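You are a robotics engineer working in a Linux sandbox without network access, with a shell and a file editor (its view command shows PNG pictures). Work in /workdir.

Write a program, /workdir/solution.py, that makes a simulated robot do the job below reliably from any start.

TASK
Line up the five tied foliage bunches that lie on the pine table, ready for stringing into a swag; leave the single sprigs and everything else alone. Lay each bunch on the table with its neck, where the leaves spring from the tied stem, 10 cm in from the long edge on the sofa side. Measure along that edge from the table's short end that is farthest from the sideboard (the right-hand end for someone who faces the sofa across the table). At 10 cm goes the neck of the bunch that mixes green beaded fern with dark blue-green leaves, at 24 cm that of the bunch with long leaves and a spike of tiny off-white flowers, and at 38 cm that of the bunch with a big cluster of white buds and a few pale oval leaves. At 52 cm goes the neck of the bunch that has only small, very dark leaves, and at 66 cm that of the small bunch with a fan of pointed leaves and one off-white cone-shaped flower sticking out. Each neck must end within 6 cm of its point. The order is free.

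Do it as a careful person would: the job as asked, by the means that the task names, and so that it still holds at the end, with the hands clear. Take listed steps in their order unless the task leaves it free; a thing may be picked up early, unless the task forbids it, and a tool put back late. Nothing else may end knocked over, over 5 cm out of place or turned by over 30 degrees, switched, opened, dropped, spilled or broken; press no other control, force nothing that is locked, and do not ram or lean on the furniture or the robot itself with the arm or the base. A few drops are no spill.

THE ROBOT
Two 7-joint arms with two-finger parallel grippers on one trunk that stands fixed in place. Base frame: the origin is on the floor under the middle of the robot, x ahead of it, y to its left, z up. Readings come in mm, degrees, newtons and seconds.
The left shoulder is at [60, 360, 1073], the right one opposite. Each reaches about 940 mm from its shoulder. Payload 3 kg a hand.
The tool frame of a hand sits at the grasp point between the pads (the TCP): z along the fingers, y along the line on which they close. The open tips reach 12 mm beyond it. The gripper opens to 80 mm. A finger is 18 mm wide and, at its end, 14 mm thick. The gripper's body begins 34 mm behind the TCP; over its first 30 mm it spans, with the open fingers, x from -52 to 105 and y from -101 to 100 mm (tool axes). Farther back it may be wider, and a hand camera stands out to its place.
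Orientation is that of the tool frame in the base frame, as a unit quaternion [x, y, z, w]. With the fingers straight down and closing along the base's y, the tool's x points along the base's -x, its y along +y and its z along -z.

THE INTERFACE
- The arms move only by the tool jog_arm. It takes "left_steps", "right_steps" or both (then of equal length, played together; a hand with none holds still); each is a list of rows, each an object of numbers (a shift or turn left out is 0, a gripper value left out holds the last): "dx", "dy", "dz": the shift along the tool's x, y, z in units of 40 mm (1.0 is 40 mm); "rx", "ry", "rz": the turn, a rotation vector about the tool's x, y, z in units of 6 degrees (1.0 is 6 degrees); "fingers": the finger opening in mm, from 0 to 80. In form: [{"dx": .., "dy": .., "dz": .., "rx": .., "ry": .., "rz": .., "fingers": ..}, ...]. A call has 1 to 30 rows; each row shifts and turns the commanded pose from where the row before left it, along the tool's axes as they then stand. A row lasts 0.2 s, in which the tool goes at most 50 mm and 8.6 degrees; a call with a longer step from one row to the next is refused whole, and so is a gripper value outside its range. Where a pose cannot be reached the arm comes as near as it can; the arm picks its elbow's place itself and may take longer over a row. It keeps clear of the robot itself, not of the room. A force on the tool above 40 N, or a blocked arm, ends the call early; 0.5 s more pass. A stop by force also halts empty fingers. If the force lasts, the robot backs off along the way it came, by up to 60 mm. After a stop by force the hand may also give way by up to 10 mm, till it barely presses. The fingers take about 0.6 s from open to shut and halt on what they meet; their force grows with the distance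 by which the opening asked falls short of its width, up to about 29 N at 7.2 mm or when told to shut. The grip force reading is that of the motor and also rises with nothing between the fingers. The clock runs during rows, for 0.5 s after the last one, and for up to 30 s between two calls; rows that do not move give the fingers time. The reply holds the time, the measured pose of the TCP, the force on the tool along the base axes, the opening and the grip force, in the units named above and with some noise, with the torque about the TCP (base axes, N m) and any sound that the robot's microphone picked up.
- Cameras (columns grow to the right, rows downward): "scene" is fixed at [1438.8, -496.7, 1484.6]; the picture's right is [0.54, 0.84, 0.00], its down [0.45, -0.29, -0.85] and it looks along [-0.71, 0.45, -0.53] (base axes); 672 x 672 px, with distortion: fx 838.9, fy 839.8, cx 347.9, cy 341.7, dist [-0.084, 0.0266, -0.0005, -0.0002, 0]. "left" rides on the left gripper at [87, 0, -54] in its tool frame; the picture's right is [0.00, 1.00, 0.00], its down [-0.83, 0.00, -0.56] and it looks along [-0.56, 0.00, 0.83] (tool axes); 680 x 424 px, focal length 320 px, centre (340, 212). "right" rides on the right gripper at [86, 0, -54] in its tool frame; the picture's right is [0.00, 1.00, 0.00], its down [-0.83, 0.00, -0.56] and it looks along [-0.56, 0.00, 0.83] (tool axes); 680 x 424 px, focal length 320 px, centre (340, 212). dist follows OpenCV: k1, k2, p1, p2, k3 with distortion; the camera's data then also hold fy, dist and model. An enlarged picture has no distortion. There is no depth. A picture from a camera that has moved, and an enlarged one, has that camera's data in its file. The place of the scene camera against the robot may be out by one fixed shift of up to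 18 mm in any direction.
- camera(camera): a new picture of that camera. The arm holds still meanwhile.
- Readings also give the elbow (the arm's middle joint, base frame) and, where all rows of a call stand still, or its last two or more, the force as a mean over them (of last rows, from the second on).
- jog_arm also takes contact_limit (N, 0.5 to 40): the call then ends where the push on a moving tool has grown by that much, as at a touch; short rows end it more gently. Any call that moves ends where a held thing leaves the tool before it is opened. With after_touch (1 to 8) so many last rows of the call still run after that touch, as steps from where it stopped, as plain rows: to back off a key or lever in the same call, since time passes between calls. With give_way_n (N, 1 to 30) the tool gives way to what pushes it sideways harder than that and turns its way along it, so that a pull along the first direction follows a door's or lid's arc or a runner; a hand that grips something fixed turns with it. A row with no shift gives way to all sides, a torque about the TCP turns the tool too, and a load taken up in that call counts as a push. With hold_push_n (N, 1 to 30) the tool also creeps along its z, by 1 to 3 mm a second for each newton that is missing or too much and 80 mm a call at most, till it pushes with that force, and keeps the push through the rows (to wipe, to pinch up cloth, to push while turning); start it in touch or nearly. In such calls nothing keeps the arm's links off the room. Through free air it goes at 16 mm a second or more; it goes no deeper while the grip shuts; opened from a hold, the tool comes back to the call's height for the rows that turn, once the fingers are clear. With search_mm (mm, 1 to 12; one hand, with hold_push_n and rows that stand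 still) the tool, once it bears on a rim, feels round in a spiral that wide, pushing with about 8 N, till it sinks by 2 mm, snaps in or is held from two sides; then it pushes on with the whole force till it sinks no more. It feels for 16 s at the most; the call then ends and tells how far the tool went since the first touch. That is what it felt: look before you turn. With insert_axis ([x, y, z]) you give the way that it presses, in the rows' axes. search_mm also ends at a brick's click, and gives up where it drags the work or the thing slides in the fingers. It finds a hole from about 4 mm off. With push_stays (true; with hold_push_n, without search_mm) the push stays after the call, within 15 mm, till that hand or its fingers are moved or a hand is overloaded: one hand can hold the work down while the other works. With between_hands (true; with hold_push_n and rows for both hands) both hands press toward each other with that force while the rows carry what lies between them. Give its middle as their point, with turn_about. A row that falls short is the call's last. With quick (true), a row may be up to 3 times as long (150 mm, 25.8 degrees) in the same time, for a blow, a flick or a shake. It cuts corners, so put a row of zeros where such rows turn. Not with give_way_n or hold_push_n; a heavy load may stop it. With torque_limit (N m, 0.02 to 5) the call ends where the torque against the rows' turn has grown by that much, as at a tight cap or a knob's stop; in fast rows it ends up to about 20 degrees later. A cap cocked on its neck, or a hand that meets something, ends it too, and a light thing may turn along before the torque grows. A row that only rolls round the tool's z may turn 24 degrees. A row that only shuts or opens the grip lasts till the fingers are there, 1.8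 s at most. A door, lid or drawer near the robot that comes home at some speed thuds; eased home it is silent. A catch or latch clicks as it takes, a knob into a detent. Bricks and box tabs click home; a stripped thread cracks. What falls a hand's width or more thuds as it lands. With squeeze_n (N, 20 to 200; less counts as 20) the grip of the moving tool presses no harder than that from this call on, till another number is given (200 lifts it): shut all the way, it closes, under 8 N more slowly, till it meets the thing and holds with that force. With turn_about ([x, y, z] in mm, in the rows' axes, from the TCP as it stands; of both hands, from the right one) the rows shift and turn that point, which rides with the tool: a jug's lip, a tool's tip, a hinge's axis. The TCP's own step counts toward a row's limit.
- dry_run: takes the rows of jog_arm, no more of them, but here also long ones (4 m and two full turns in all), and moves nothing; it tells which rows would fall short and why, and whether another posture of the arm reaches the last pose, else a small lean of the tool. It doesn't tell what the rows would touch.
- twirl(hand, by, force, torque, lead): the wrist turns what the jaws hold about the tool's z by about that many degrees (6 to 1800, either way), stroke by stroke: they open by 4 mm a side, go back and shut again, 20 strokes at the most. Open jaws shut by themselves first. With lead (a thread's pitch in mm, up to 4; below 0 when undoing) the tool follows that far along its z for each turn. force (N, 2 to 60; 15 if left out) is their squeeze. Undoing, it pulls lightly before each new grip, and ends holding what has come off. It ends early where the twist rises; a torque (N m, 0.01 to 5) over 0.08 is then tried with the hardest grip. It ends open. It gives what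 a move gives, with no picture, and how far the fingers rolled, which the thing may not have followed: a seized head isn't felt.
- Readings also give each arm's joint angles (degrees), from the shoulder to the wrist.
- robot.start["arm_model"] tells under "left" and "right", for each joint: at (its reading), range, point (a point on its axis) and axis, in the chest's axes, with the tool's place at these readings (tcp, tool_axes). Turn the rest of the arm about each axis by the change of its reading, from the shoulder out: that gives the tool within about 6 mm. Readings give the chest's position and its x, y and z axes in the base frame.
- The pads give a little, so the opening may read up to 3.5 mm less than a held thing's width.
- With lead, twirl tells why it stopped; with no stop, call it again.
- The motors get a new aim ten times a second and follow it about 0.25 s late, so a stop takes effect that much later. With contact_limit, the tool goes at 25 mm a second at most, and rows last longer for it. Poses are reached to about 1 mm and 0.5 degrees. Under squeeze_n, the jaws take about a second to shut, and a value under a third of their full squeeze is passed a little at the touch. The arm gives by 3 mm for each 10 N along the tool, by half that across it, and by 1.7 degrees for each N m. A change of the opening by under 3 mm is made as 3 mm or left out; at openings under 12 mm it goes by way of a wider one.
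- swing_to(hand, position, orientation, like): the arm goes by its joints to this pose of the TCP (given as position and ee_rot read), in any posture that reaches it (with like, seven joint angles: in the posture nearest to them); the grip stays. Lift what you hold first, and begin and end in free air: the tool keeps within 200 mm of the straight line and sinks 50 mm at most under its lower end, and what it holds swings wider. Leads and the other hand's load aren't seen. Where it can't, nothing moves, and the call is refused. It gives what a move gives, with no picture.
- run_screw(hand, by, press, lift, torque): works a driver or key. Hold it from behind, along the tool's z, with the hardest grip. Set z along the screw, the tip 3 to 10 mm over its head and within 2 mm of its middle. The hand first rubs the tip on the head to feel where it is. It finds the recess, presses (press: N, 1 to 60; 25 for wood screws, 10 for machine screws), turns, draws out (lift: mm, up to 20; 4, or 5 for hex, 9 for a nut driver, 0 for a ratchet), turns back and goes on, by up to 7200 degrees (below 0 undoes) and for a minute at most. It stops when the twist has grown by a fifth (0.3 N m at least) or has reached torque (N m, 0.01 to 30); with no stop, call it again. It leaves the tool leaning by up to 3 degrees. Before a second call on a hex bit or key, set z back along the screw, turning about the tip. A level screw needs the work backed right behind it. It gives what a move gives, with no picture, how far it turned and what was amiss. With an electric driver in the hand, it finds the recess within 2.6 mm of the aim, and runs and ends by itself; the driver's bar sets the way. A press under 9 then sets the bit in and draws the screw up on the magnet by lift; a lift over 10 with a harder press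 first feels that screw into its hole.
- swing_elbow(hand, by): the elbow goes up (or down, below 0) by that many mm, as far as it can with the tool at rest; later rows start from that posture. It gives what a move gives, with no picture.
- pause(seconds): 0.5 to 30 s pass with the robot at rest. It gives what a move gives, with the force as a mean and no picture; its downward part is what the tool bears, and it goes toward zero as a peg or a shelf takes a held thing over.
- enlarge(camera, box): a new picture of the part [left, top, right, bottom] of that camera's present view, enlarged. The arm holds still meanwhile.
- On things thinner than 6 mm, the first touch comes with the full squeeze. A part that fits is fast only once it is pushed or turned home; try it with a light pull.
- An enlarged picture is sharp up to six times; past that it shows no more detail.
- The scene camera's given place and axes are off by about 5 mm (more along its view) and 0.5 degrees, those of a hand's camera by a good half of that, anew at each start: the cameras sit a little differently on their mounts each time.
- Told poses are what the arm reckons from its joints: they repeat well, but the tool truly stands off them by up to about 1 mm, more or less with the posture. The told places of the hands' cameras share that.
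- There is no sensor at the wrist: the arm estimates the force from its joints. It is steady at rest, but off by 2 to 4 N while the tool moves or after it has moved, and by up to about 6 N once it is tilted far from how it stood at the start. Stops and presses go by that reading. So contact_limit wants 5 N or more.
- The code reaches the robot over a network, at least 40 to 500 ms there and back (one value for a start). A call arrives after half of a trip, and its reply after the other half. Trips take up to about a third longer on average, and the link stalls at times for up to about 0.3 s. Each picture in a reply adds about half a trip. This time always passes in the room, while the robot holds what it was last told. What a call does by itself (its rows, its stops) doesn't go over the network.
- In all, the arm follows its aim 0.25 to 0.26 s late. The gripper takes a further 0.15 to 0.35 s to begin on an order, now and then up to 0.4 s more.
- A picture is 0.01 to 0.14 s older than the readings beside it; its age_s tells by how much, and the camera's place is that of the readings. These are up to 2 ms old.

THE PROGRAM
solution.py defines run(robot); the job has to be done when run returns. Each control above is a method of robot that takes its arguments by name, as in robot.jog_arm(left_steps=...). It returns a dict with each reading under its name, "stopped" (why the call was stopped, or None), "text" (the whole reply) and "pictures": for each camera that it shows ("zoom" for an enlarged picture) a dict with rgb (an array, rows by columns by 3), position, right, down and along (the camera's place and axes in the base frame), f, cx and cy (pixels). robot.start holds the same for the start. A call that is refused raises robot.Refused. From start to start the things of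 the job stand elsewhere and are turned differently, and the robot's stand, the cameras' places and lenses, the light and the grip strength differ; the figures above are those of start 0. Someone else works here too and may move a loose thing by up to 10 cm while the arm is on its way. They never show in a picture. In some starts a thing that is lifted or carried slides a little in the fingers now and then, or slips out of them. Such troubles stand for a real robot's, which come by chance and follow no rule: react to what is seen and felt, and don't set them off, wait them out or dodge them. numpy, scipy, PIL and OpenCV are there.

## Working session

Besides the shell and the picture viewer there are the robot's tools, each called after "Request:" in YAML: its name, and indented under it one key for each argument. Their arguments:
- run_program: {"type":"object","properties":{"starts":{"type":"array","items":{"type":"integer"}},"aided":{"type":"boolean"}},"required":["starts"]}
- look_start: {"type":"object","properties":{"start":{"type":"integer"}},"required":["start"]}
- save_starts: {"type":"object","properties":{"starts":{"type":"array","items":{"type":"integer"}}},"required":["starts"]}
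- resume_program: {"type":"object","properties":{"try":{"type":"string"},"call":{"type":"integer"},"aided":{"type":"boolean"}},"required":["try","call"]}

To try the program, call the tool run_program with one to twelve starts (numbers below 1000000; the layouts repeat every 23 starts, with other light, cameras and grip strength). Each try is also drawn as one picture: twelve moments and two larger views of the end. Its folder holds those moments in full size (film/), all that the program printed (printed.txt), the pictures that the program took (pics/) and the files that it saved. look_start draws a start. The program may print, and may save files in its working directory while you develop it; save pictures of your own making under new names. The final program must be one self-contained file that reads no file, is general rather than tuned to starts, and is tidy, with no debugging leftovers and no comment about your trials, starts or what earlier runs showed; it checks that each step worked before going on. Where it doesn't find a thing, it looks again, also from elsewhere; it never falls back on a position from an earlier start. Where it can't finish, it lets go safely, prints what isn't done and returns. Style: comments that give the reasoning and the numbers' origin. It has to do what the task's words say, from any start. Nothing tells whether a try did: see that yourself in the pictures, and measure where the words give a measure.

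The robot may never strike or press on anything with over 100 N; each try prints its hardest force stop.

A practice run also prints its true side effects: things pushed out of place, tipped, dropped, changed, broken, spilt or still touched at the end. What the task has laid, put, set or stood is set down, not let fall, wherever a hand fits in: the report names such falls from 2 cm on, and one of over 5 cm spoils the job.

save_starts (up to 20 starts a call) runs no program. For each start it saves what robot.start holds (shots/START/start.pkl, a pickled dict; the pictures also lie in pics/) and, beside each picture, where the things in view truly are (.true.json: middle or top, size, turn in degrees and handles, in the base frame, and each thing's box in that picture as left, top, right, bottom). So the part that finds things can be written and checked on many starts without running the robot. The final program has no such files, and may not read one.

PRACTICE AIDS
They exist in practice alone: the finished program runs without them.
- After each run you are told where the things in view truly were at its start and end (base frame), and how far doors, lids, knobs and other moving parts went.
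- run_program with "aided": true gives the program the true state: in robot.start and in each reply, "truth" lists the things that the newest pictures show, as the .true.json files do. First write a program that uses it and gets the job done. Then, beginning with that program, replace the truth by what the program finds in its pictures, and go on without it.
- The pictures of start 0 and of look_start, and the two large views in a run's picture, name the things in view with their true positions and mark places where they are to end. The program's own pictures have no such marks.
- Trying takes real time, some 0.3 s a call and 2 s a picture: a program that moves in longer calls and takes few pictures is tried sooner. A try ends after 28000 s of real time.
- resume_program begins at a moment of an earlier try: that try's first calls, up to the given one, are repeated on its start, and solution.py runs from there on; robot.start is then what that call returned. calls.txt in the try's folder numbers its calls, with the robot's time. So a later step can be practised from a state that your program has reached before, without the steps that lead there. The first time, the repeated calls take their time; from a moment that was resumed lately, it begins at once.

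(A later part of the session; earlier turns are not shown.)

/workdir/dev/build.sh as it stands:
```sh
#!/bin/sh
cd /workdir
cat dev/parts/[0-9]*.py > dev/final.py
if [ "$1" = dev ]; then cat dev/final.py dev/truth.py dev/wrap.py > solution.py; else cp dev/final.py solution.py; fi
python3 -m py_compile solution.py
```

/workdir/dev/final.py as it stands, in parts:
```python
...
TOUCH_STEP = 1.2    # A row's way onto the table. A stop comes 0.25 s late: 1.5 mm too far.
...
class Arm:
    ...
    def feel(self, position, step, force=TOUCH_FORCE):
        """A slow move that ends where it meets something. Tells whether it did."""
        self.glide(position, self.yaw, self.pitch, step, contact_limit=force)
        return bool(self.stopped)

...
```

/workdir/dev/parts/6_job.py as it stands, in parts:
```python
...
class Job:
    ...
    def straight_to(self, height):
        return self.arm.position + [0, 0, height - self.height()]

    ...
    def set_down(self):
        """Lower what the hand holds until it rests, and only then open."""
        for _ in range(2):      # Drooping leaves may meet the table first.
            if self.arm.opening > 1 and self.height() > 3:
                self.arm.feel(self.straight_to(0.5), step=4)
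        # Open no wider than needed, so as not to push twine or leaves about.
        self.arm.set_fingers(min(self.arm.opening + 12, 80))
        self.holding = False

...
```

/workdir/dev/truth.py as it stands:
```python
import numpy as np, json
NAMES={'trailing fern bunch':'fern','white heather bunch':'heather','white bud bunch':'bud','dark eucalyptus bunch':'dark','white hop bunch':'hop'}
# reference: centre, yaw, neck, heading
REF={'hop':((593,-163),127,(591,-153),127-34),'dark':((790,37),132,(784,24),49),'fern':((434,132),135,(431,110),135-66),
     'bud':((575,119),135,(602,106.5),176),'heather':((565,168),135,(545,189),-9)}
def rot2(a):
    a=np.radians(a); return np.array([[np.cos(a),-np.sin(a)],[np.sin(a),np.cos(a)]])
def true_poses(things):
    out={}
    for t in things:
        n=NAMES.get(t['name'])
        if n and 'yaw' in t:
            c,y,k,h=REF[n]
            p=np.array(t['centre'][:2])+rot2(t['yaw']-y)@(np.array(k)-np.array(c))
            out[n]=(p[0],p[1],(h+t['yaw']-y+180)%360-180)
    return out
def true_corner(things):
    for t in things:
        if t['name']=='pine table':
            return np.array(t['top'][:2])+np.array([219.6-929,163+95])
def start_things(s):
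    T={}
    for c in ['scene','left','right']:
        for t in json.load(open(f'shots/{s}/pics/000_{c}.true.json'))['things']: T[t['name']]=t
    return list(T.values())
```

```bash
cd /workdir && sh dev/build.sh && python3 - <<'EOF'
import numpy as np
def T(p): 
    r=[l.split() for l in open(p)]; t=np.array([0]+[float(x[1]) for x in r]); return np.diff(t),[x[3] for x in r]
for s in (3037,3056):
    a,ka=T(f'runs/048_start{s}/calls.txt'); b,kb=T(f'runs/049_start{s}/calls.txt')
    J={int(l.split()[0]):l.strip() for l in open(f'runs/049_start{s}/jog.txt')}
    print(s)
    n=0
    for i in range(min(len(a),len(b))):
        if ka[i]!=kb[i]: print('diverge',i+1); break
        if abs(a[i]-b[i])>0.35 and n<25: print(i+1,round(a[i],1),round(b[i],1),J.get(i+1,'')[:150]); n+=1
EOF
grep "feel<grasp\|feel<set_down\|feel<calib\|feel<sweep" runs/049_start3037/jog.txt | cut -c1-230
```

```text
3037
1 2.8 2.0 1 glide<move<travel<park r n7 [379.6, -559.7, 1049.6] y0 p0 w80.0 F[1, -2, -2]
4 1.9 2.8 4 glide<move<travel<aim_camera l n3 [522.6, -9.7, 1086.5] y0 p34 w80.0 F[-1, -2, 0]
6 2.4 3.4 6 glide<move<travel<aim_camera l n5 [522.3, -10.4, 1085.4] y0 p0 w80.0 F[1, 1, 1]
10 2.3 1.5 10 glide<move<travel<aim_camera l n4 [625.5, -29.1, 1073.7] y44 p24 w80.0 F[0, -1, 0]
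14 4.4 3.6 14 glide<move<travel<park l n15 [379.3, 559.8, 1054.1] y0 p0 w80.0 F[0, 0, -1]
15 3.2 0.9 15 glide<move<travel<park l n1 [380.8, 560.0, 1049.4] y0 p0 w80.0 F[0, 0, 0]
17 1.3 3.2 17 glide<move<travel<approach r n9 [718.2, -230.3, 850.7] y56 p0 w24.6 F[0, -1, -4]
18 5.6 1.4 18 glide<move<approach<calibrate r n3 [718.9, -231.3, 785.5] y56 p0 w24.6 F[-2, -1, -4]
20 0.8 5.4 20 glide<feel<calibrate<work r n25 [719.2, -231.4, 732.5] y56 p0 w24.6 F[0, 0, -3] stopped in row 24 (right hand): the force on the tool changed by as
diverge 21
3056
4 2.2 3.1 4 glide<move<travel<aim_camera l n3 [522.3, -9.6, 1086.3] y0 p34 w80.0 F[1, 0, 1]
10 1.8 2.4 10 glide<move<travel<aim_camera l n4 [625.4, -31.1, 1070.8] y44 p24 w80.0 F[1, 0, 1]
13 4.6 3.8 13 glide<move<travel<park l n4 [625.8, -31.1, 1071.4] y45 p0 w80.0 F[0, -1, 2]
15 3.2 2.6 15 glide<move<travel<approach r n9 [629.9, -250.2, 977.0] y0 p0 w80.0 F[0, 1, 0]
16 3.4 0.9 16 glide<move<travel<approach r n1 [629.9, -250.2, 980.7] y0 p0 w80.0 F[-1, -1, -1]
17 1.3 2.5 17 glide<move<travel<approach r n9 [720.7, -233.1, 849.1] y56 p0 w23.8 F[-2, 0, 1]
18 5.7 1.3 18 glide<move<approach<calibrate r n3 [720.9, -233.6, 785.2] y56 p0 w23.8 F[0, 1, 0]
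19 5.3 5.8 19 glide<feel<calibrate<work r n25 [721.3, -233.5, 754.6] y56 p0 w23.8 F[-1, 0, 1]
20 0.9 5.4 20 glide<feel<calibrate<work r n25 [721.6, -233.2, 732.2] y56 p0 w23.8 F[-1, 0, 0] stopped in row 23 (right hand): the force on the tool changed by as
diverge 21
19 glide<feel<calibrate<work r n25 [719.3, -231.2, 756.0] y56 p0 w24.6 F[0, -3, -2] 
20 glide<feel<calibrate<work r n25 [719.2, -231.4, 732.5] y56 p0 w24.6 F[0, 0, -3] stopped in row 24 (right hand): the force on the tool changed by as much as was asked; the commanded pose now lies on the row's line, as far along 
38 glide<feel<grasp<pick_up r n19 [595.5, -163.5, 738.1] y125 p0 w23.8 F[-2, -2, -3] 
39 glide<feel<grasp<pick_up r n10 [595.8, -162.6, 732.4] y125 p0 w23.8 F[-2, -1, -2] stopped in row 9 (right hand): the force on the tool changed by as much as was asked; the commanded pose now lies on the row's line, as far along
47 glide<feel<set_down<carry r n12 [771.2, -292.6, 733.5] y44 p0 w4.3 F[0, -1, -3] 
61 glide<feel<sweep<work r n10 [688.3, 38.7, 736.2] y175 p0 w0.0 F[0, 0, -3] 
62 glide<feel<sweep<work r n11 [690.6, 90.4, 735.3] y175 p0 w0.0 F[0, -2, -3] 
63 glide<feel<sweep<work r n1 [689.4, 85.4, 735.0] y175 p0 w0.0 F[-1, -1, -3] 
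79 glide<feel<grasp<pick_up r n19 [664.3, 76.3, 738.4] y176 p6 w23.4 F[0, -1, -3] 
80 glide<feel<grasp<pick_up r n10 [664.4, 76.5, 733.4] y176 p5 w23.4 F[-1, 0, -4] stopped in row 10 (right hand): the force on the tool changed by as much as was asked; the commanded pose now lies on the row's line, as far along a
88 glide<feel<set_down<carry r n12 [575.4, -88.2, 734.2] y35 p5 w3.9 F[0, -2, -1] 
105 glide<feel<grasp<pick_up r n19 [457.7, 49.5, 738.5] y70 p0 w24.6 F[-1, 0, -2] 
106 glide<feel<grasp<pick_up r n11 [457.6, 49.7, 732.6] y70 p0 w24.6 F[-1, -2, -1] stopped in row 9 (right hand): the force on the tool changed by as much as was asked; the commanded pose now lies on the row's line, as far along a
113 glide<feel<set_down<carry r n12 [386.3, 103.4, 733.7] y64 p0 w4.3 F[0, -2, -2] 
130 glide<feel<grasp<pick_up r n19 [551.1, 159.3, 738.6] y4 p0 w24.2 F[-1, -1, -3] 
131 glide<feel<grasp<pick_up r n11 [551.1, 161.3, 732.5] y4 p0 w24.2 F[-1, -3, -3] stopped in row 10 (right hand): the force on the tool changed by as much as was asked; the commanded pose now lies on the row's line, as far along 
139 glide<feel<set_down<carry r n12 [479.6, 9.9, 732.6] y44 p0 w8.6 F[1, 0, -1] 
155 glide<feel<calibrate<work l n25 [609.8, 333.8, 758.2] y-47 p0 w23.8 F[-1, -1, 1] 
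156 glide<feel<calibrate<work l n25 [610.0, 334.2, 732.5] y-47 p0 w23.8 F[-1, 0, 1] stopped in row 25 (left hand): the force on the tool changed by as much as was asked; the commanded pose now lies on the row's line, as far along 
173 glide<feel<grasp<pick_up l n19 [748.6, 55.2, 738.0] y-20 p0 w24.6 F[-1, 0, 0] 
174 glide<feel<grasp<pick_up l n10 [748.6, 55.3, 732.7] y-20 p0 w24.6 F[0, 1, 0] stopped in row 9 (left hand): the force on the tool changed by as much as was asked; the commanded pose now lies on the row's line, as far along as t
182 glide<feel<set_down<carry l n12 [575.2, 188.1, 733.4] y44 p0 w5.5 F[1, 2, 2] 
201 glide<feel<grasp<pick_up r n19 [572.4, 187.6, 738.2] y44 p0 w24.2 F[0, -3, -4] 
202 glide<feel<grasp<pick_up r n10 [572.5, 187.7, 732.5] y44 p0 w24.2 F[-1, -2, -3] stopped in row 9 (right hand): the force on the tool changed by as much as was asked; the commanded pose now lies on the row's line, as far along 
210 glide<feel<set_down<carry r n13 [673.9, -193.4, 732.9] y44 p0 w5.5 F[-1, -2, -3] 
```

```bash
cd /workdir && python3 - <<'EOF'
import numpy as np
def T(p): 
    r=[l.split() for l in open(p)]; t=np.array([0]+[float(x[1]) for x in r]); return np.diff(t),[x[3] for x in r]
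for s in ('048_start3037','049_start3037','048_start3056','049_start3056'):
    a,ka=T(f'runs/{s}/calls.txt'); print(s); out=''
    for i,(d,k) in enumerate(zip(a,ka)):
        if k=='enlarge':
            if out: print('  ',out); out=''
        else:
            if not out: out='%d: '%(i+1)
            out+=('C ' if k=='camera' else '%.1f '%d)
EOF
```

```text
048_start3037
   1: 2.8 1.6 C 1.9 C 2.4 2.0 
   10: 2.3 
   13: 3.8 4.4 3.2 3.2 1.3 5.6 5.6 0.8 C 1.2 1.0 2.3 
   27: 1.7 
   30: 3.8 3.4 1.3 C 1.5 0.9 4.4 2.4 0.9 1.3 1.2 C 2.0 C 3.2 3.0 1.3 0.8 1.3 1.2 2.5 
   53: 1.8 
   56: 4.6 4.4 1.3 2.7 2.8 1.1 1.2 1.1 4.4 
   67: 1.5 
   70: 5.7 4.8 0.8 1.4 C 1.7 0.8 4.6 2.6 0.9 1.2 1.3 C 1.9 C 5.0 3.2 1.3 1.1 1.3 1.2 2.0 
   94: 1.6 
   97: 4.6 2.0 1.3 C 1.9 0.8 4.4 2.0 0.9 1.1 1.2 C 1.9 1.5 3.0 1.1 1.0 1.2 1.1 2.5 
   119: 1.6 
   122: 4.7 2.8 2.0 C 1.4 0.8 4.5 2.2 0.9 1.2 1.4 C 2.0 C 2.0 3.3 1.1 1.2 1.2 1.1 2.1 
   145: 1.6 
   148: 5.1 3.3 3.2 2.0 1.4 5.7 5.5 0.8 C 1.1 1.2 3.6 
   162: 2.3 
   165: 5.7 2.8 1.3 C 1.8 0.8 4.5 2.7 0.8 1.1 1.4 C 2.0 C 2.8 3.0 1.1 0.9 1.2 1.2 2.8 
   188: 1.6 
   191: 5.1 3.7 3.2 3.2 1.6 0.8 1.4 C 2.0 0.8 4.5 2.6 0.8 1.1 1.2 C 2.0 C 3.0 3.0 1.4 1.2 1.2 1.1 2.2 
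   218: 1.5 
049_start3037
   1: 2.0 1.7 C 2.8 C 3.4 2.1 
   10: 1.5 
   13: 4.1 3.6 0.9 3.2 3.2 1.4 5.6 5.4 1.0 C 1.2 1.1 2.3 
   28: 1.5 
   31: 4.1 3.0 0.9 1.2 C 1.5 0.8 4.5 2.4 0.8 1.3 1.2 C 2.0 C 3.4 3.2 1.3 1.0 1.2 1.1 2.9 
   55: 1.8 
   58: 4.3 4.5 1.4 2.7 2.8 0.9 1.2 1.1 4.4 
   69: 1.7 
   72: 3.7 4.7 0.8 1.4 C 1.6 0.8 4.5 2.6 1.0 1.3 1.2 C 2.1 C 4.9 3.1 1.2 1.1 1.3 1.0 2.2 
   96: 1.7 
   99: 4.8 2.0 1.3 C 1.8 0.8 4.5 2.4 0.8 1.3 1.3 C 2.0 1.2 3.1 1.0 1.1 1.3 1.0 2.6 
   121: 1.7 
   124: 4.7 2.8 2.1 C 1.5 0.8 4.5 2.6 0.8 1.1 1.4 C 1.9 C 2.0 3.0 1.1 0.9 1.2 1.1 2.8 
   147: 1.7 
   150: 6.3 4.0 2.6 2.0 1.2 5.7 5.8 0.8 C 1.2 1.0 3.5 
   164: 1.7 
   167: 4.5 2.7 1.3 C 2.2 0.9 4.4 2.6 0.8 1.1 1.4 C 1.9 C 2.8 3.1 1.2 1.1 1.2 1.1 2.3 
   190: 1.7 
   193: 4.3 3.6 2.5 3.6 2.0 C 2.0 0.8 4.5 2.5 0.9 1.2 1.2 C 2.0 C 3.6 3.2 1.5 1.0 1.3 1.2 3.0 
   218: 2.3 
048_start3056
   1: 2.2 1.8 C 2.2 C 2.6 2.1 
   10: 1.8 
   13: 4.6 3.8 3.2 3.4 1.3 5.7 5.3 0.9 C 1.2 1.1 2.3 
   27: 1.8 
   30: 4.1 2.9 1.3 C 1.7 0.9 4.5 2.6 0.9 1.3 1.3 C 2.0 C 3.0 3.2 1.1 1.1 1.3 1.1 2.5 
   53: 1.7 
   56: 4.1 4.5 1.3 2.7 3.0 0.8 1.4 1.1 4.5 
   67: 1.8 
   70: 5.0 4.7 1.0 1.3 C 1.8 0.9 4.5 2.4 0.9 1.3 1.5 C 2.0 C 4.7 3.1 1.3 1.1 1.4 1.1 2.2 
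   94: 1.8 
   97: 5.6 2.1 2.1 C 1.9 0.9 4.5 2.1 0.9 1.3 1.3 C 2.1 2.0 3.1 1.3 1.1 1.3 1.1 2.5 
   119: 1.8 
   122: 4.4 2.1 1.4 C 1.8 1.0 4.5 2.3 0.9 1.3 1.6 C 2.0 C 2.1 3.1 1.2 1.1 1.3 1.1 2.1 
   145: 1.7 
   148: 7.2 3.3 3.3 2.8 1.4 5.7 5.7 0.9 C 1.3 1.1 3.5 
   162: 1.6 
   165: 5.8 1.4 C 2.0 0.9 4.5 2.5 0.9 1.3 1.3 C 2.1 C 2.6 3.1 1.1 0.9 1.3 1.1 0.9 2.1 
   188: 1.6 
   191: 4.0 3.7 2.5 1.6 1.4 C 2.1 0.9 4.5 2.2 0.9 1.3 1.5 C 2.0 C 2.3 3.1 1.5 1.1 1.4 1.2 2.3 
   216: 1.8 
049_start3056
   1: 2.2 1.8 C 3.1 C 2.6 2.1 
   10: 2.4 
   13: 3.8 3.8 2.6 0.9 2.5 1.3 5.8 5.4 0.9 C 1.2 1.1 3.1 
   28: 2.3 
   31: 5.3 3.0 2.1 C 1.6 0.9 4.7 2.4 0.9 1.2 1.3 C 2.2 C 3.0 3.1 1.3 0.9 1.3 1.1 2.5 
   54: 2.4 
   57: 4.9 4.5 2.0 2.7 2.9 1.2 1.3 1.1 4.6 
   68: 1.8 
   71: 3.9 4.7 1.0 1.3 C 1.7 0.9 4.5 2.5 0.9 1.1 1.3 C 2.0 C 4.7 3.1 1.3 1.1 1.3 1.1 2.1 
   95: 1.6 
   98: 4.5 2.3 1.4 C 1.6 0.9 4.5 2.3 0.9 1.3 1.1 C 2.1 C 2.1 3.2 1.3 1.1 1.3 1.1 2.2 
   121: 1.7 
   124: 4.8 2.1 1.3 C 1.8 0.9 4.5 2.4 0.9 1.1 1.3 C 2.0 2.3 3.1 1.3 1.1 1.3 1.1 2.6 
   146: 1.8 
   149: 4.8 3.3 2.5 2.3 1.3 5.7 5.7 0.9 C 1.3 1.1 3.5 
   163: 1.6 
   166: 5.6 5.7 1.3 1.1 1.3 C 2.0 0.9 4.5 2.6 1.0 1.1 1.3 C 2.0 1.7 3.1 1.1 0.9 1.3 1.3 1.2 5.9 0.9 
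   192: 1.7 
   195: 4.7 3.8 3.3 2.5 0.9 2.1 C 2.1 0.9 4.5 2.5 0.9 1.3 1.3 C 2.0 C 3.1 3.1 1.3 0.9 1.3 1.1 2.4 
   221: 1.7 
```

```bash
cd /workdir && cat > solution.py <<'EOF'
def run(robot):
    print('\n'.join(l for l in robot.start['text'].split('\n') if not l.startswith(('left','chest'))))
EOF
```

```text
(no output)
```

Request:
resume_program:
  try: "048_start3037"
  call: 104
  aided: true

```text
start 3037: the program ran to its end; ended at 177 s after 0 calls; force stops 0; side effects: none; picture: runs/050_start3037/film.png
truly, at the start (base frame, mm): white hop bunch middle [584.0, -146.0, 725.0], turned 163.0 degrees; pine table top [964.0, -130.0, 720.0], turned 135.0 degrees; dark eucalyptus bunch middle [794.0, 43.0, 734.0], turned 60.0 degrees; white bud bunch middle [610.0, 84.0, 729.0], turned 135.0 degrees; trailing fern bunch middle [469.0, 97.0, 724.0], turned 135.0 degrees; white heather bunch middle [601.0, 133.0, 727.0], turned 135.0 degrees; main spray of the trailing fern bunch middle [528.0, 175.0, 724.0], turned to 1.3 degrees (shut 0.0, open 30.0); bead fern spray of the trailing fern bunch middle [509.0, 165.0, 728.0], turned to -0.4 degrees (shut 0.0, open 30.0); dark eucalyptus spray of the trailing fern bunch middle [474.0, 173.0, 732.0], turned to 1.3 degrees (shut 0.0, open 30.0); sage leaf spray of the white bud bunch middle [574.0, 116.0, 736.0], turned to 0.4 degrees (shut 0.0, open 30.0); leaf rosette of the white heather bunch middle [614.0, 124.0, 730.0], turned to -0.8 degrees (shut 0.0, open 30.0); willow leaf spray of the white heather bunch middle [685.0, 131.0, 728.0], turned to -0.2 degrees (shut 0.0, open 30.0); main spray of the white bud bunch middle [518.0, 100.0, 731.0], turned to 3.7 degrees (shut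 0.0, open 30.0); white bud spray of the white bud bunch middle [563.0, 67.0, 738.0], turned to -4.8 degrees (shut 0.0, open 30.0); main spray of the white heather bunch middle [687.0, 91.0, 729.0], turned to -0.3 degrees (shut 0.0, open 30.0); white hop spray of the white hop bunch middle [505.0, -101.0, 732.0], turned to -0.5 degrees (shut 0.0, open 30.0)
truly, at the end (base frame, mm): white hop bunch middle [783.0, -285.0, 725.0], turned 82.0 degrees; pine table top [964.0, -130.0, 720.0], turned 135.0 degrees; dark eucalyptus bunch middle [794.0, 43.0, 734.0], turned 60.0 degrees; white bud bunch middle [622.0, -65.0, 727.0], turned -1.0 degrees; trailing fern bunch middle [469.0, 97.0, 724.0], turned 135.0 degrees; white heather bunch middle [599.0, 145.0, 727.0], turned 148.0 degrees; dark eucalyptus spray of the trailing fern bunch middle [474.0, 173.0, 732.0], turned to 1.1 degrees (shut 0.0, open 30.0); bead fern spray of the trailing fern bunch middle [509.0, 165.0, 729.0], turned to -0.5 degrees (shut 0.0, open 30.0); main spray of the trailing fern bunch middle [528.0, 175.0, 724.0], turned to 1.1 degrees (shut 0.0, open 30.0); short piece of twine middle [583.0, -76.0, 721.0]; leaf rosette of the white heather bunch middle [614.0, 140.0, 730.0], turned to -1.4 degrees (shut 0.0, open 30.0); white bud spray of the white bud bunch middle [645.0, -22.0, 740.0], turned to -4.8 degrees (shut 0.0, open 30.0); sage leaf spray of the white bud bunch middle [670.0, -64.0, 733.0], turned to -0.6 degrees (shut 0.0, open 30.0); main spray of the white heather bunch middle [693.0, 124.0, 729.0], turned to -0.2 degrees (shut 0.0, open 30.0); willow leaf spray of the white heather bunch middle [682.0, 160.0, 729.0], turned to -0.2 degrees (shut 0.0, open 30.0); main spray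 of the white bud bunch middle [700.0, -13.0, 731.0], turned to 1.3 degrees (shut 0.0, open 30.0)
truly, parts that move: main spray of the trailing fern bunch turns from 0 (shut) to 30 (open) degrees: 1.3 at the start, 1.1 to 1.3 on the way, 1.1 at the end; bead fern spray of the trailing fern bunch turns from 0 (shut) to 30 (open) degrees: -0.4 at the start, -0.5 to -0.4 on the way, -0.5 at the end; dark eucalyptus spray of the trailing fern bunch turns from 0 (shut) to 30 (open) degrees: 1.3 at the start, 1.1 to 1.3 on the way, 1.1 at the end; sage leaf spray of the white bud bunch turns from 0 (shut) to 30 (open) degrees: 0.4 at the start, -0.7 to 1.1 on the way, -0.6 at the end; leaf rosette of the white heather bunch turns from 0 (shut) to 30 (open) degrees: -0.8 at the start, -2.3 to -0.8 on the way, -1.4 at the end; willow leaf spray of the white heather bunch turns from 0 (shut) to 30 (open) degrees: -0.2 at the start, -0.2 to -0.2 on the way, -0.2 at the end; main spray of the white bud bunch turns from 0 (shut) to 30 (open) degrees: 3.7 at the start, -0.9 to 3.7 on the way, 1.3 at the end; white bud spray of the white bud bunch turns from 0 (shut) to 30 (open) degrees: -4.8 at the start, -4.8 to -3.6 on the way, -4.8 at the end
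t: 176.9
right_position: [457.8, 50.0, 732.5]
right_ee_rot: [-0.579, 0.815, 0.001, 0.003]
right_force: [1.1, -1.9, -1.6]
right_moment: [0.17, 0.04, -0.03]
right_grip_width: 24.6
right_finger_force: 0.0
right_joint angles: [43.3, 39.3, 2.2, 119.1, -3.7, 21.4, -22.4]
right_elbow: [250.2, -177.0, 1265.1]
right joints allow a turn about the tool's z of: [180.0, -220.0]
stopped in row 7 (right hand): the force on the tool changed by as much as was asked; the commanded pose now lies on the row's line, as far along as the tool got
```

Request:
resume_program:
  try: "048_start3037"
  call: 155
  aided: true

```text
start 3037: the program ran to its end; ended at 262 s after 0 calls; force stops 1, the hardest at 40 N; side effects: none; picture: runs/051_start3037/film.png
truly, at the start (base frame, mm): white hop bunch middle [584.0, -146.0, 725.0], turned 163.0 degrees; pine table top [964.0, -130.0, 720.0], turned 135.0 degrees; dark eucalyptus bunch middle [794.0, 43.0, 734.0], turned 60.0 degrees; white bud bunch middle [610.0, 84.0, 729.0], turned 135.0 degrees; trailing fern bunch middle [469.0, 97.0, 724.0], turned 135.0 degrees; white heather bunch middle [601.0, 133.0, 727.0], turned 135.0 degrees; main spray of the trailing fern bunch middle [528.0, 175.0, 724.0], turned to 1.3 degrees (shut 0.0, open 30.0); bead fern spray of the trailing fern bunch middle [509.0, 165.0, 728.0], turned to -0.4 degrees (shut 0.0, open 30.0); dark eucalyptus spray of the trailing fern bunch middle [474.0, 173.0, 732.0], turned to 1.3 degrees (shut 0.0, open 30.0); sage leaf spray of the white bud bunch middle [574.0, 116.0, 736.0], turned to 0.4 degrees (shut 0.0, open 30.0); leaf rosette of the white heather bunch middle [614.0, 124.0, 730.0], turned to -0.8 degrees (shut 0.0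, open 30.0); willow leaf spray of the white heather bunch middle [685.0, 131.0, 728.0], turned to -0.2 degrees (shut 0.0, open 30.0); main spray of the white bud bunch middle [518.0, 100.0, 731.0], turned to 3.7 degrees (shut 0.0, open 30.0); white bud spray of the white bud bunch middle [563.0, 67.0, 738.0], turned to -4.8 degrees (shut 0.0, open 30.0); main spray of the white heather bunch middle [687.0, 91.0, 729.0], turned to -0.3 degrees (shut 0.0, open 30.0); white hop spray of the white hop bunch middle [505.0, -101.0, 732.0], turned to -0.5 degrees (shut 0.0, open 30.0)
truly, at the end (base frame, mm): white hop bunch middle [783.0, -285.0, 725.0], turned 82.0 degrees; pine table top [964.0, -130.0, 720.0], turned 135.0 degrees; dark eucalyptus bunch middle [794.0, 43.0, 734.0], turned 60.0 degrees; white bud bunch middle [622.0, -65.0, 727.0], turned -1.0 degrees; trailing fern bunch middle [404.0, 144.0, 724.0], turned 119.0 degrees; white heather bunch middle [524.0, 26.0, 727.0], turned -171.0 degrees; main spray of the trailing fern bunch middle [483.0, 202.0, 724.0], turned to 1.5 degrees (shut 0.0, open 30.0); bead fern spray of the trailing fern bunch middle [462.0, 198.0, 728.0], turned to -0.3 degrees (shut 0.0, open 30.0); dark eucalyptus spray of the trailing fern bunch middle [430.0, 215.0, 732.0], turned to 1.4 degrees (shut 0.0, open 30.0); willow leaf spray of the white heather bunch middle [576.0, 94.0, 728.0], turned to -0.2 degrees (shut 0.0, open 30.0); main spray of the white heather bunch middle [609.0, 71.0, 729.0], turned to -0.3 degrees (shut 0.0, open 30.0); leaf rosette of the white heather bunch middle [539.0, 32.0, 730.0], turned to -1.2 degrees (shut 0.0, open 30.0); white bud spray of the white bud bunch middle [645.0, -22.0, 740.0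], turned to -4.8 degrees (shut 0.0, open 30.0); main spray of the white bud bunch middle [700.0, -13.0, 731.0], turned to 1.3 degrees (shut 0.0, open 30.0); dark eucalyptus spray of the dark eucalyptus bunch middle [833.0, 19.0, 736.0], turned to -2.0 degrees (shut 0.0, open 30.0); sage leaf spray of the white bud bunch middle [670.0, -64.0, 733.0], turned to -0.6 degrees (shut 0.0, open 30.0)
truly, parts that move: main spray of the trailing fern bunch turns from 0 (shut) to 30 (open) degrees: 1.3 at the start, -7.5 to 2.5 on the way, 1.5 at the end; bead fern spray of the trailing fern bunch turns from 0 (shut) to 30 (open) degrees: -0.4 at the start, -2.9 to 0.3 on the way, -0.3 at the end; dark eucalyptus spray of the trailing fern bunch turns from 0 (shut) to 30 (open) degrees: 1.3 at the start, -5.5 to 1.7 on the way, 1.4 at the end; sage leaf spray of the white bud bunch turns from 0 (shut) to 30 (open) degrees: 0.4 at the start, -0.6 to 0.4 on the way, -0.6 at the end; leaf rosette of the white heather bunch turns from 0 (shut) to 30 (open) degrees: -0.8 at the start, -1.4 to -0.8 on the way, -1.2 at the end; willow leaf spray of the white heather bunch turns from 0 (shut) to 30 (open) degrees: -0.2 at the start, -5.7 to -0.2 on the way, -0.2 at the end; main spray of the white bud bunch turns from 0 (shut) to 30 (open) degrees: 3.7 at the start, 1.3 to 3.7 on the way, 1.3 at the end; white bud spray of the white bud bunch turns from 0 (shut) to 30 (open) degrees: -4.8 at the start, -4.8 to -4.8 on the way, -4.8 at the end
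t: 261.8
right_position: [380.4, -559.2, 1050.1]
right_ee_rot: [0.001, 1.0, 0.0, -0.001]
right_force: [-1.4, -1.7, -2.9]
right_moment: [0.01, -0.01, -0.05]
right_grip_width: 80.0
right_finger_force: 0.0
right_joint angles: [-0.7, -33.1, -29.5, 150.1, -18.0, 60.7, -17.0]
right_elbow: [-52.9, -399.1, 1377.0]
stops so far: 1, the hardest at 40 N
```

Request:
resume_program:
  try: "048_start3037"
  call: 129
  aided: true

```text
start 3037: the program ran to its end; ended at 215 s after 0 calls; force stops 0; side effects: none; picture: runs/052_start3037/film.png
truly, at the start (base frame, mm): white hop bunch middle [584.0, -146.0, 725.0], turned 163.0 degrees; pine table top [964.0, -130.0, 720.0], turned 135.0 degrees; dark eucalyptus bunch middle [794.0, 43.0, 734.0], turned 60.0 degrees; white bud bunch middle [610.0, 84.0, 729.0], turned 135.0 degrees; trailing fern bunch middle [469.0, 97.0, 724.0], turned 135.0 degrees; white heather bunch middle [601.0, 133.0, 727.0], turned 135.0 degrees; main spray of the trailing fern bunch middle [528.0, 175.0, 724.0], turned to 1.3 degrees (shut 0.0, open 30.0); bead fern spray of the trailing fern bunch middle [509.0, 165.0, 728.0], turned to -0.4 degrees (shut 0.0, open 30.0); dark eucalyptus spray of the trailing fern bunch middle [474.0, 173.0, 732.0], turned to 1.3 degrees (shut 0.0, open 30.0); sage leaf spray of the white bud bunch middle [574.0, 116.0, 736.0], turned to 0.4 degrees (shut 0.0, open 30.0); leaf rosette of the white heather bunch middle [614.0, 124.0, 730.0], turned to -0.8 degrees (shut 0.0, open 30.0); willow leaf spray of the white heather bunch middle [685.0, 131.0, 728.0], turned to -0.2 degrees (shut 0.0, open 30.0); main spray of the white bud bunch middle [518.0, 100.0, 731.0], turned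 to 3.7 degrees (shut 0.0, open 30.0); white bud spray of the white bud bunch middle [563.0, 67.0, 738.0], turned to -4.8 degrees (shut 0.0, open 30.0); main spray of the white heather bunch middle [687.0, 91.0, 729.0], turned to -0.3 degrees (shut 0.0, open 30.0); white hop spray of the white hop bunch middle [505.0, -101.0, 732.0], turned to -0.5 degrees (shut 0.0, open 30.0)
truly, at the end (base frame, mm): white hop bunch middle [783.0, -285.0, 725.0], turned 82.0 degrees; pine table top [964.0, -130.0, 720.0], turned 135.0 degrees; dark eucalyptus bunch middle [794.0, 43.0, 734.0], turned 60.0 degrees; white bud bunch middle [622.0, -65.0, 727.0], turned -1.0 degrees; trailing fern bunch middle [404.0, 144.0, 724.0], turned 119.0 degrees; white heather bunch middle [599.0, 146.0, 727.0], turned 148.0 degrees; leaf rosette of the white heather bunch middle [613.0, 141.0, 730.0], turned to -1.3 degrees (shut 0.0, open 30.0); main spray of the trailing fern bunch middle [483.0, 202.0, 724.0], turned to 1.5 degrees (shut 0.0, open 30.0); bead fern spray of the trailing fern bunch middle [462.0, 198.0, 728.0], turned to -0.3 degrees (shut 0.0, open 30.0); willow leaf spray of the white heather bunch middle [681.0, 162.0, 728.0], turned to -0.2 degrees (shut 0.0, open 30.0); dark eucalyptus spray of the trailing fern bunch middle [430.0, 215.0, 732.0], turned to 1.4 degrees (shut 0.0, open 30.0); main spray of the white heather bunch middle [692.0, 125.0, 729.0], turned to -0.3 degrees (shut 0.0, open 30.0); white bud spray of the white bud bunch middle [645.0, -22.0, 740.0], turned to -4.8 degrees (shut 0.0, open 30.0); main spray of the white bud bunch middle [700.0, -13.0, 731.0], turned to 1.3 degrees (shut 0.0, open 30.0); short piece of twine middle [583.0, -76.0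, 721.0]; sage leaf spray of the white bud bunch middle [670.0, -64.0, 733.0], turned to -0.6 degrees (shut 0.0, open 30.0)
truly, parts that move: main spray of the trailing fern bunch turns from 0 (shut) to 30 (open) degrees: 1.3 at the start, -7.5 to 2.5 on the way, 1.5 at the end; bead fern spray of the trailing fern bunch turns from 0 (shut) to 30 (open) degrees: -0.4 at the start, -2.9 to 0.3 on the way, -0.3 at the end; dark eucalyptus spray of the trailing fern bunch turns from 0 (shut) to 30 (open) degrees: 1.3 at the start, -5.5 to 1.7 on the way, 1.4 at the end; sage leaf spray of the white bud bunch turns from 0 (shut) to 30 (open) degrees: 0.4 at the start, -0.6 to 0.4 on the way, -0.6 at the end; leaf rosette of the white heather bunch turns from 0 (shut) to 30 (open) degrees: -0.8 at the start, -1.4 to -0.8 on the way, -1.3 at the end; willow leaf spray of the white heather bunch turns from 0 (shut) to 30 (open) degrees: -0.2 at the start, -0.2 to -0.2 on the way, -0.2 at the end; main spray of the white bud bunch turns from 0 (shut) to 30 (open) degrees: 3.7 at the start, 1.3 to 3.7 on the way, 1.3 at the end; white bud spray of the white bud bunch turns from 0 (shut) to 30 (open) degrees: -4.8 at the start, -4.8 to -4.8 on the way, -4.8 at the end
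t: 214.6
right_position: [549.4, 160.2, 732.5]
right_ee_rot: [-0.04, 0.999, -0.001, 0.0]
right_force: [-1.0, -2.8, -2.5]
right_moment: [0.32, -0.1, -0.21]
right_grip_width: 24.2
right_finger_force: 0.0
right_joint angles: [52.1, 57.8, -6.6, 81.0, 8.3, 41.7, 37.7]
right_elbow: [259.2, -120.0, 1172.1]
right joints allow a turn about the tool's z of: [100.0, -270.0]
stopped in row 8 (right hand): the force on the tool changed by as much as was asked; the commanded pose now lies on the row's line, as far along as the tool got
```

Request:
resume_program:
  try: "048_start3037"
  call: 137
  aided: true

```text
start 3037: the program ran to its end; ended at 226 s after 0 calls; force stops 1, the hardest at 40 N; side effects: bunch heather is still touched; picture: runs/053_start3037/film.png
truly, at the start (base frame, mm): white hop bunch middle [584.0, -146.0, 725.0], turned 163.0 degrees; pine table top [964.0, -130.0, 720.0], turned 135.0 degrees; dark eucalyptus bunch middle [794.0, 43.0, 734.0], turned 60.0 degrees; white bud bunch middle [610.0, 84.0, 729.0], turned 135.0 degrees; trailing fern bunch middle [469.0, 97.0, 724.0], turned 135.0 degrees; white heather bunch middle [601.0, 133.0, 727.0], turned 135.0 degrees; main spray of the trailing fern bunch middle [528.0, 175.0, 724.0], turned to 1.3 degrees (shut 0.0, open 30.0); bead fern spray of the trailing fern bunch middle [509.0, 165.0, 728.0], turned to -0.4 degrees (shut 0.0, open 30.0); dark eucalyptus spray of the trailing fern bunch middle [474.0, 173.0, 732.0], turned to 1.3 degrees (shut 0.0, open 30.0); sage leaf spray of the white bud bunch middle [574.0, 116.0, 736.0], turned to 0.4 degrees (shut 0.0, open 30.0); leaf rosette of the white heather bunch middle [614.0, 124.0, 730.0], turned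 to -0.8 degrees (shut 0.0, open 30.0); willow leaf spray of the white heather bunch middle [685.0, 131.0, 728.0], turned to -0.2 degrees (shut 0.0, open 30.0); main spray of the white bud bunch middle [518.0, 100.0, 731.0], turned to 3.7 degrees (shut 0.0, open 30.0); white bud spray of the white bud bunch middle [563.0, 67.0, 738.0], turned to -4.8 degrees (shut 0.0, open 30.0); main spray of the white heather bunch middle [687.0, 91.0, 729.0], turned to -0.3 degrees (shut 0.0, open 30.0); white hop spray of the white hop bunch middle [505.0, -101.0, 732.0], turned to -0.5 degrees (shut 0.0, open 30.0)
truly, at the end (base frame, mm): white hop bunch middle [783.0, -285.0, 725.0], turned 82.0 degrees; pine table top [964.0, -130.0, 720.0], turned 135.0 degrees; dark eucalyptus bunch middle [794.0, 43.0, 734.0], turned 60.0 degrees; white bud bunch middle [622.0, -65.0, 727.0], turned -1.0 degrees; trailing fern bunch middle [404.0, 144.0, 724.0], turned 119.0 degrees; white heather bunch middle [524.0, 26.0, 727.0], turned -171.0 degrees; leaf rosette of the white heather bunch middle [539.0, 32.0, 730.0], turned to -1.2 degrees (shut 0.0, open 30.0); willow leaf spray of the white heather bunch middle [576.0, 94.0, 728.0], turned to -0.2 degrees (shut 0.0, open 30.0); short piece of twine middle [583.0, -76.0, 721.0]; main spray of the white heather bunch middle [609.0, 71.0, 729.0], turned to -0.4 degrees (shut 0.0, open 30.0); white bud spray of the white bud bunch middle [645.0, -22.0, 740.0], turned to -4.8 degrees (shut 0.0, open 30.0); bead fern spray of the trailing fern bunch middle [462.0, 198.0, 728.0], turned to -0.3 degrees (shut 0.0, open 30.0); main spray of the trailing fern bunch middle [483.0, 202.0, 724.0], turned to 1.5 degrees (shut 0.0, open 30.0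); sage leaf spray of the white bud bunch middle [670.0, -64.0, 733.0], turned to -0.6 degrees (shut 0.0, open 30.0); dark eucalyptus spray of the trailing fern bunch middle [430.0, 215.0, 732.0], turned to 1.4 degrees (shut 0.0, open 30.0); main spray of the white bud bunch middle [700.0, -13.0, 731.0], turned to 1.3 degrees (shut 0.0, open 30.0)
truly, parts that move: main spray of the trailing fern bunch turns from 0 (shut) to 30 (open) degrees: 1.3 at the start, 1.3 to 1.5 on the way, 1.5 at the end; bead fern spray of the trailing fern bunch turns from 0 (shut) to 30 (open) degrees: -0.4 at the start, -0.4 to -0.3 on the way, -0.3 at the end; dark eucalyptus spray of the trailing fern bunch turns from 0 (shut) to 30 (open) degrees: 1.3 at the start, 1.3 to 1.4 on the way, 1.4 at the end; sage leaf spray of the white bud bunch turns from 0 (shut) to 30 (open) degrees: 0.4 at the start, -0.6 to 0.4 on the way, -0.6 at the end; leaf rosette of the white heather bunch turns from 0 (shut) to 30 (open) degrees: -0.8 at the start, -1.3 to -0.8 on the way, -1.2 at the end; willow leaf spray of the white heather bunch turns from 0 (shut) to 30 (open) degrees: -0.2 at the start, -5.7 to -0.2 on the way, -0.2 at the end; main spray of the white bud bunch turns from 0 (shut) to 30 (open) degrees: 3.7 at the start, 1.3 to 3.7 on the way, 1.3 at the end; white bud spray of the white bud bunch turns from 0 (shut) to 30 (open) degrees: -4.8 at the start, -4.8 to -4.8 on the way, -4.8 at the end
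t: 225.7
right_position: [480.4, 8.9, 732.5]
right_ee_rot: [-0.381, 0.925, 0.001, 0.001]
right_force: [-0.1, -1.4, -1.9]
right_moment: [0.3, -0.03, 0.02]
right_grip_width: 8.6
right_finger_force: 36.1
right_joint angles: [40.3, 38.1, 0.8, 121.5, -1.1, 20.2, -2.8]
right_elbow: [257.2, -191.0, 1271.1]
right joints allow a turn about the tool's z of: [160.0, -250.0]
stops so far: 1, the hardest at 40 N
stopped in row 12 (right hand): the force on the tool passed its limit at 40 N (the readings are from after the stop); the commanded pose is now the measured one
```

```bash
cd /workdir && python3 - <<'EOF'
p='dev/parts/6_job.py'; s=open(p).read()
old='''        for _ in range(2):      # Drooping leaves may meet the table first.
            if self.arm.opening > 1 and self.height() > 3:
                self.arm.feel(self.straight_to(0.5), step=4)
'''
new='''        # The fingertips end on the table, so the last 5 mm go slowly. That second move also goes
        # on where drooping leaves have stopped the first.
        for height, step in ((5, 4), (0.5, TOUCH_STEP)):
            if self.arm.opening > 1 and self.height() > height + 2:
                self.arm.feel(self.straight_to(height), step)
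'''
assert old in s; open(p,'w').write(s.replace(old,new))
EOF
sh dev/build.sh && cp solution.py dev/cand_054.py && grep -c "truth\|pickle\|open(" solution.py; awk 'length>100' solution.py | wc -l
```

```text
0
0
```

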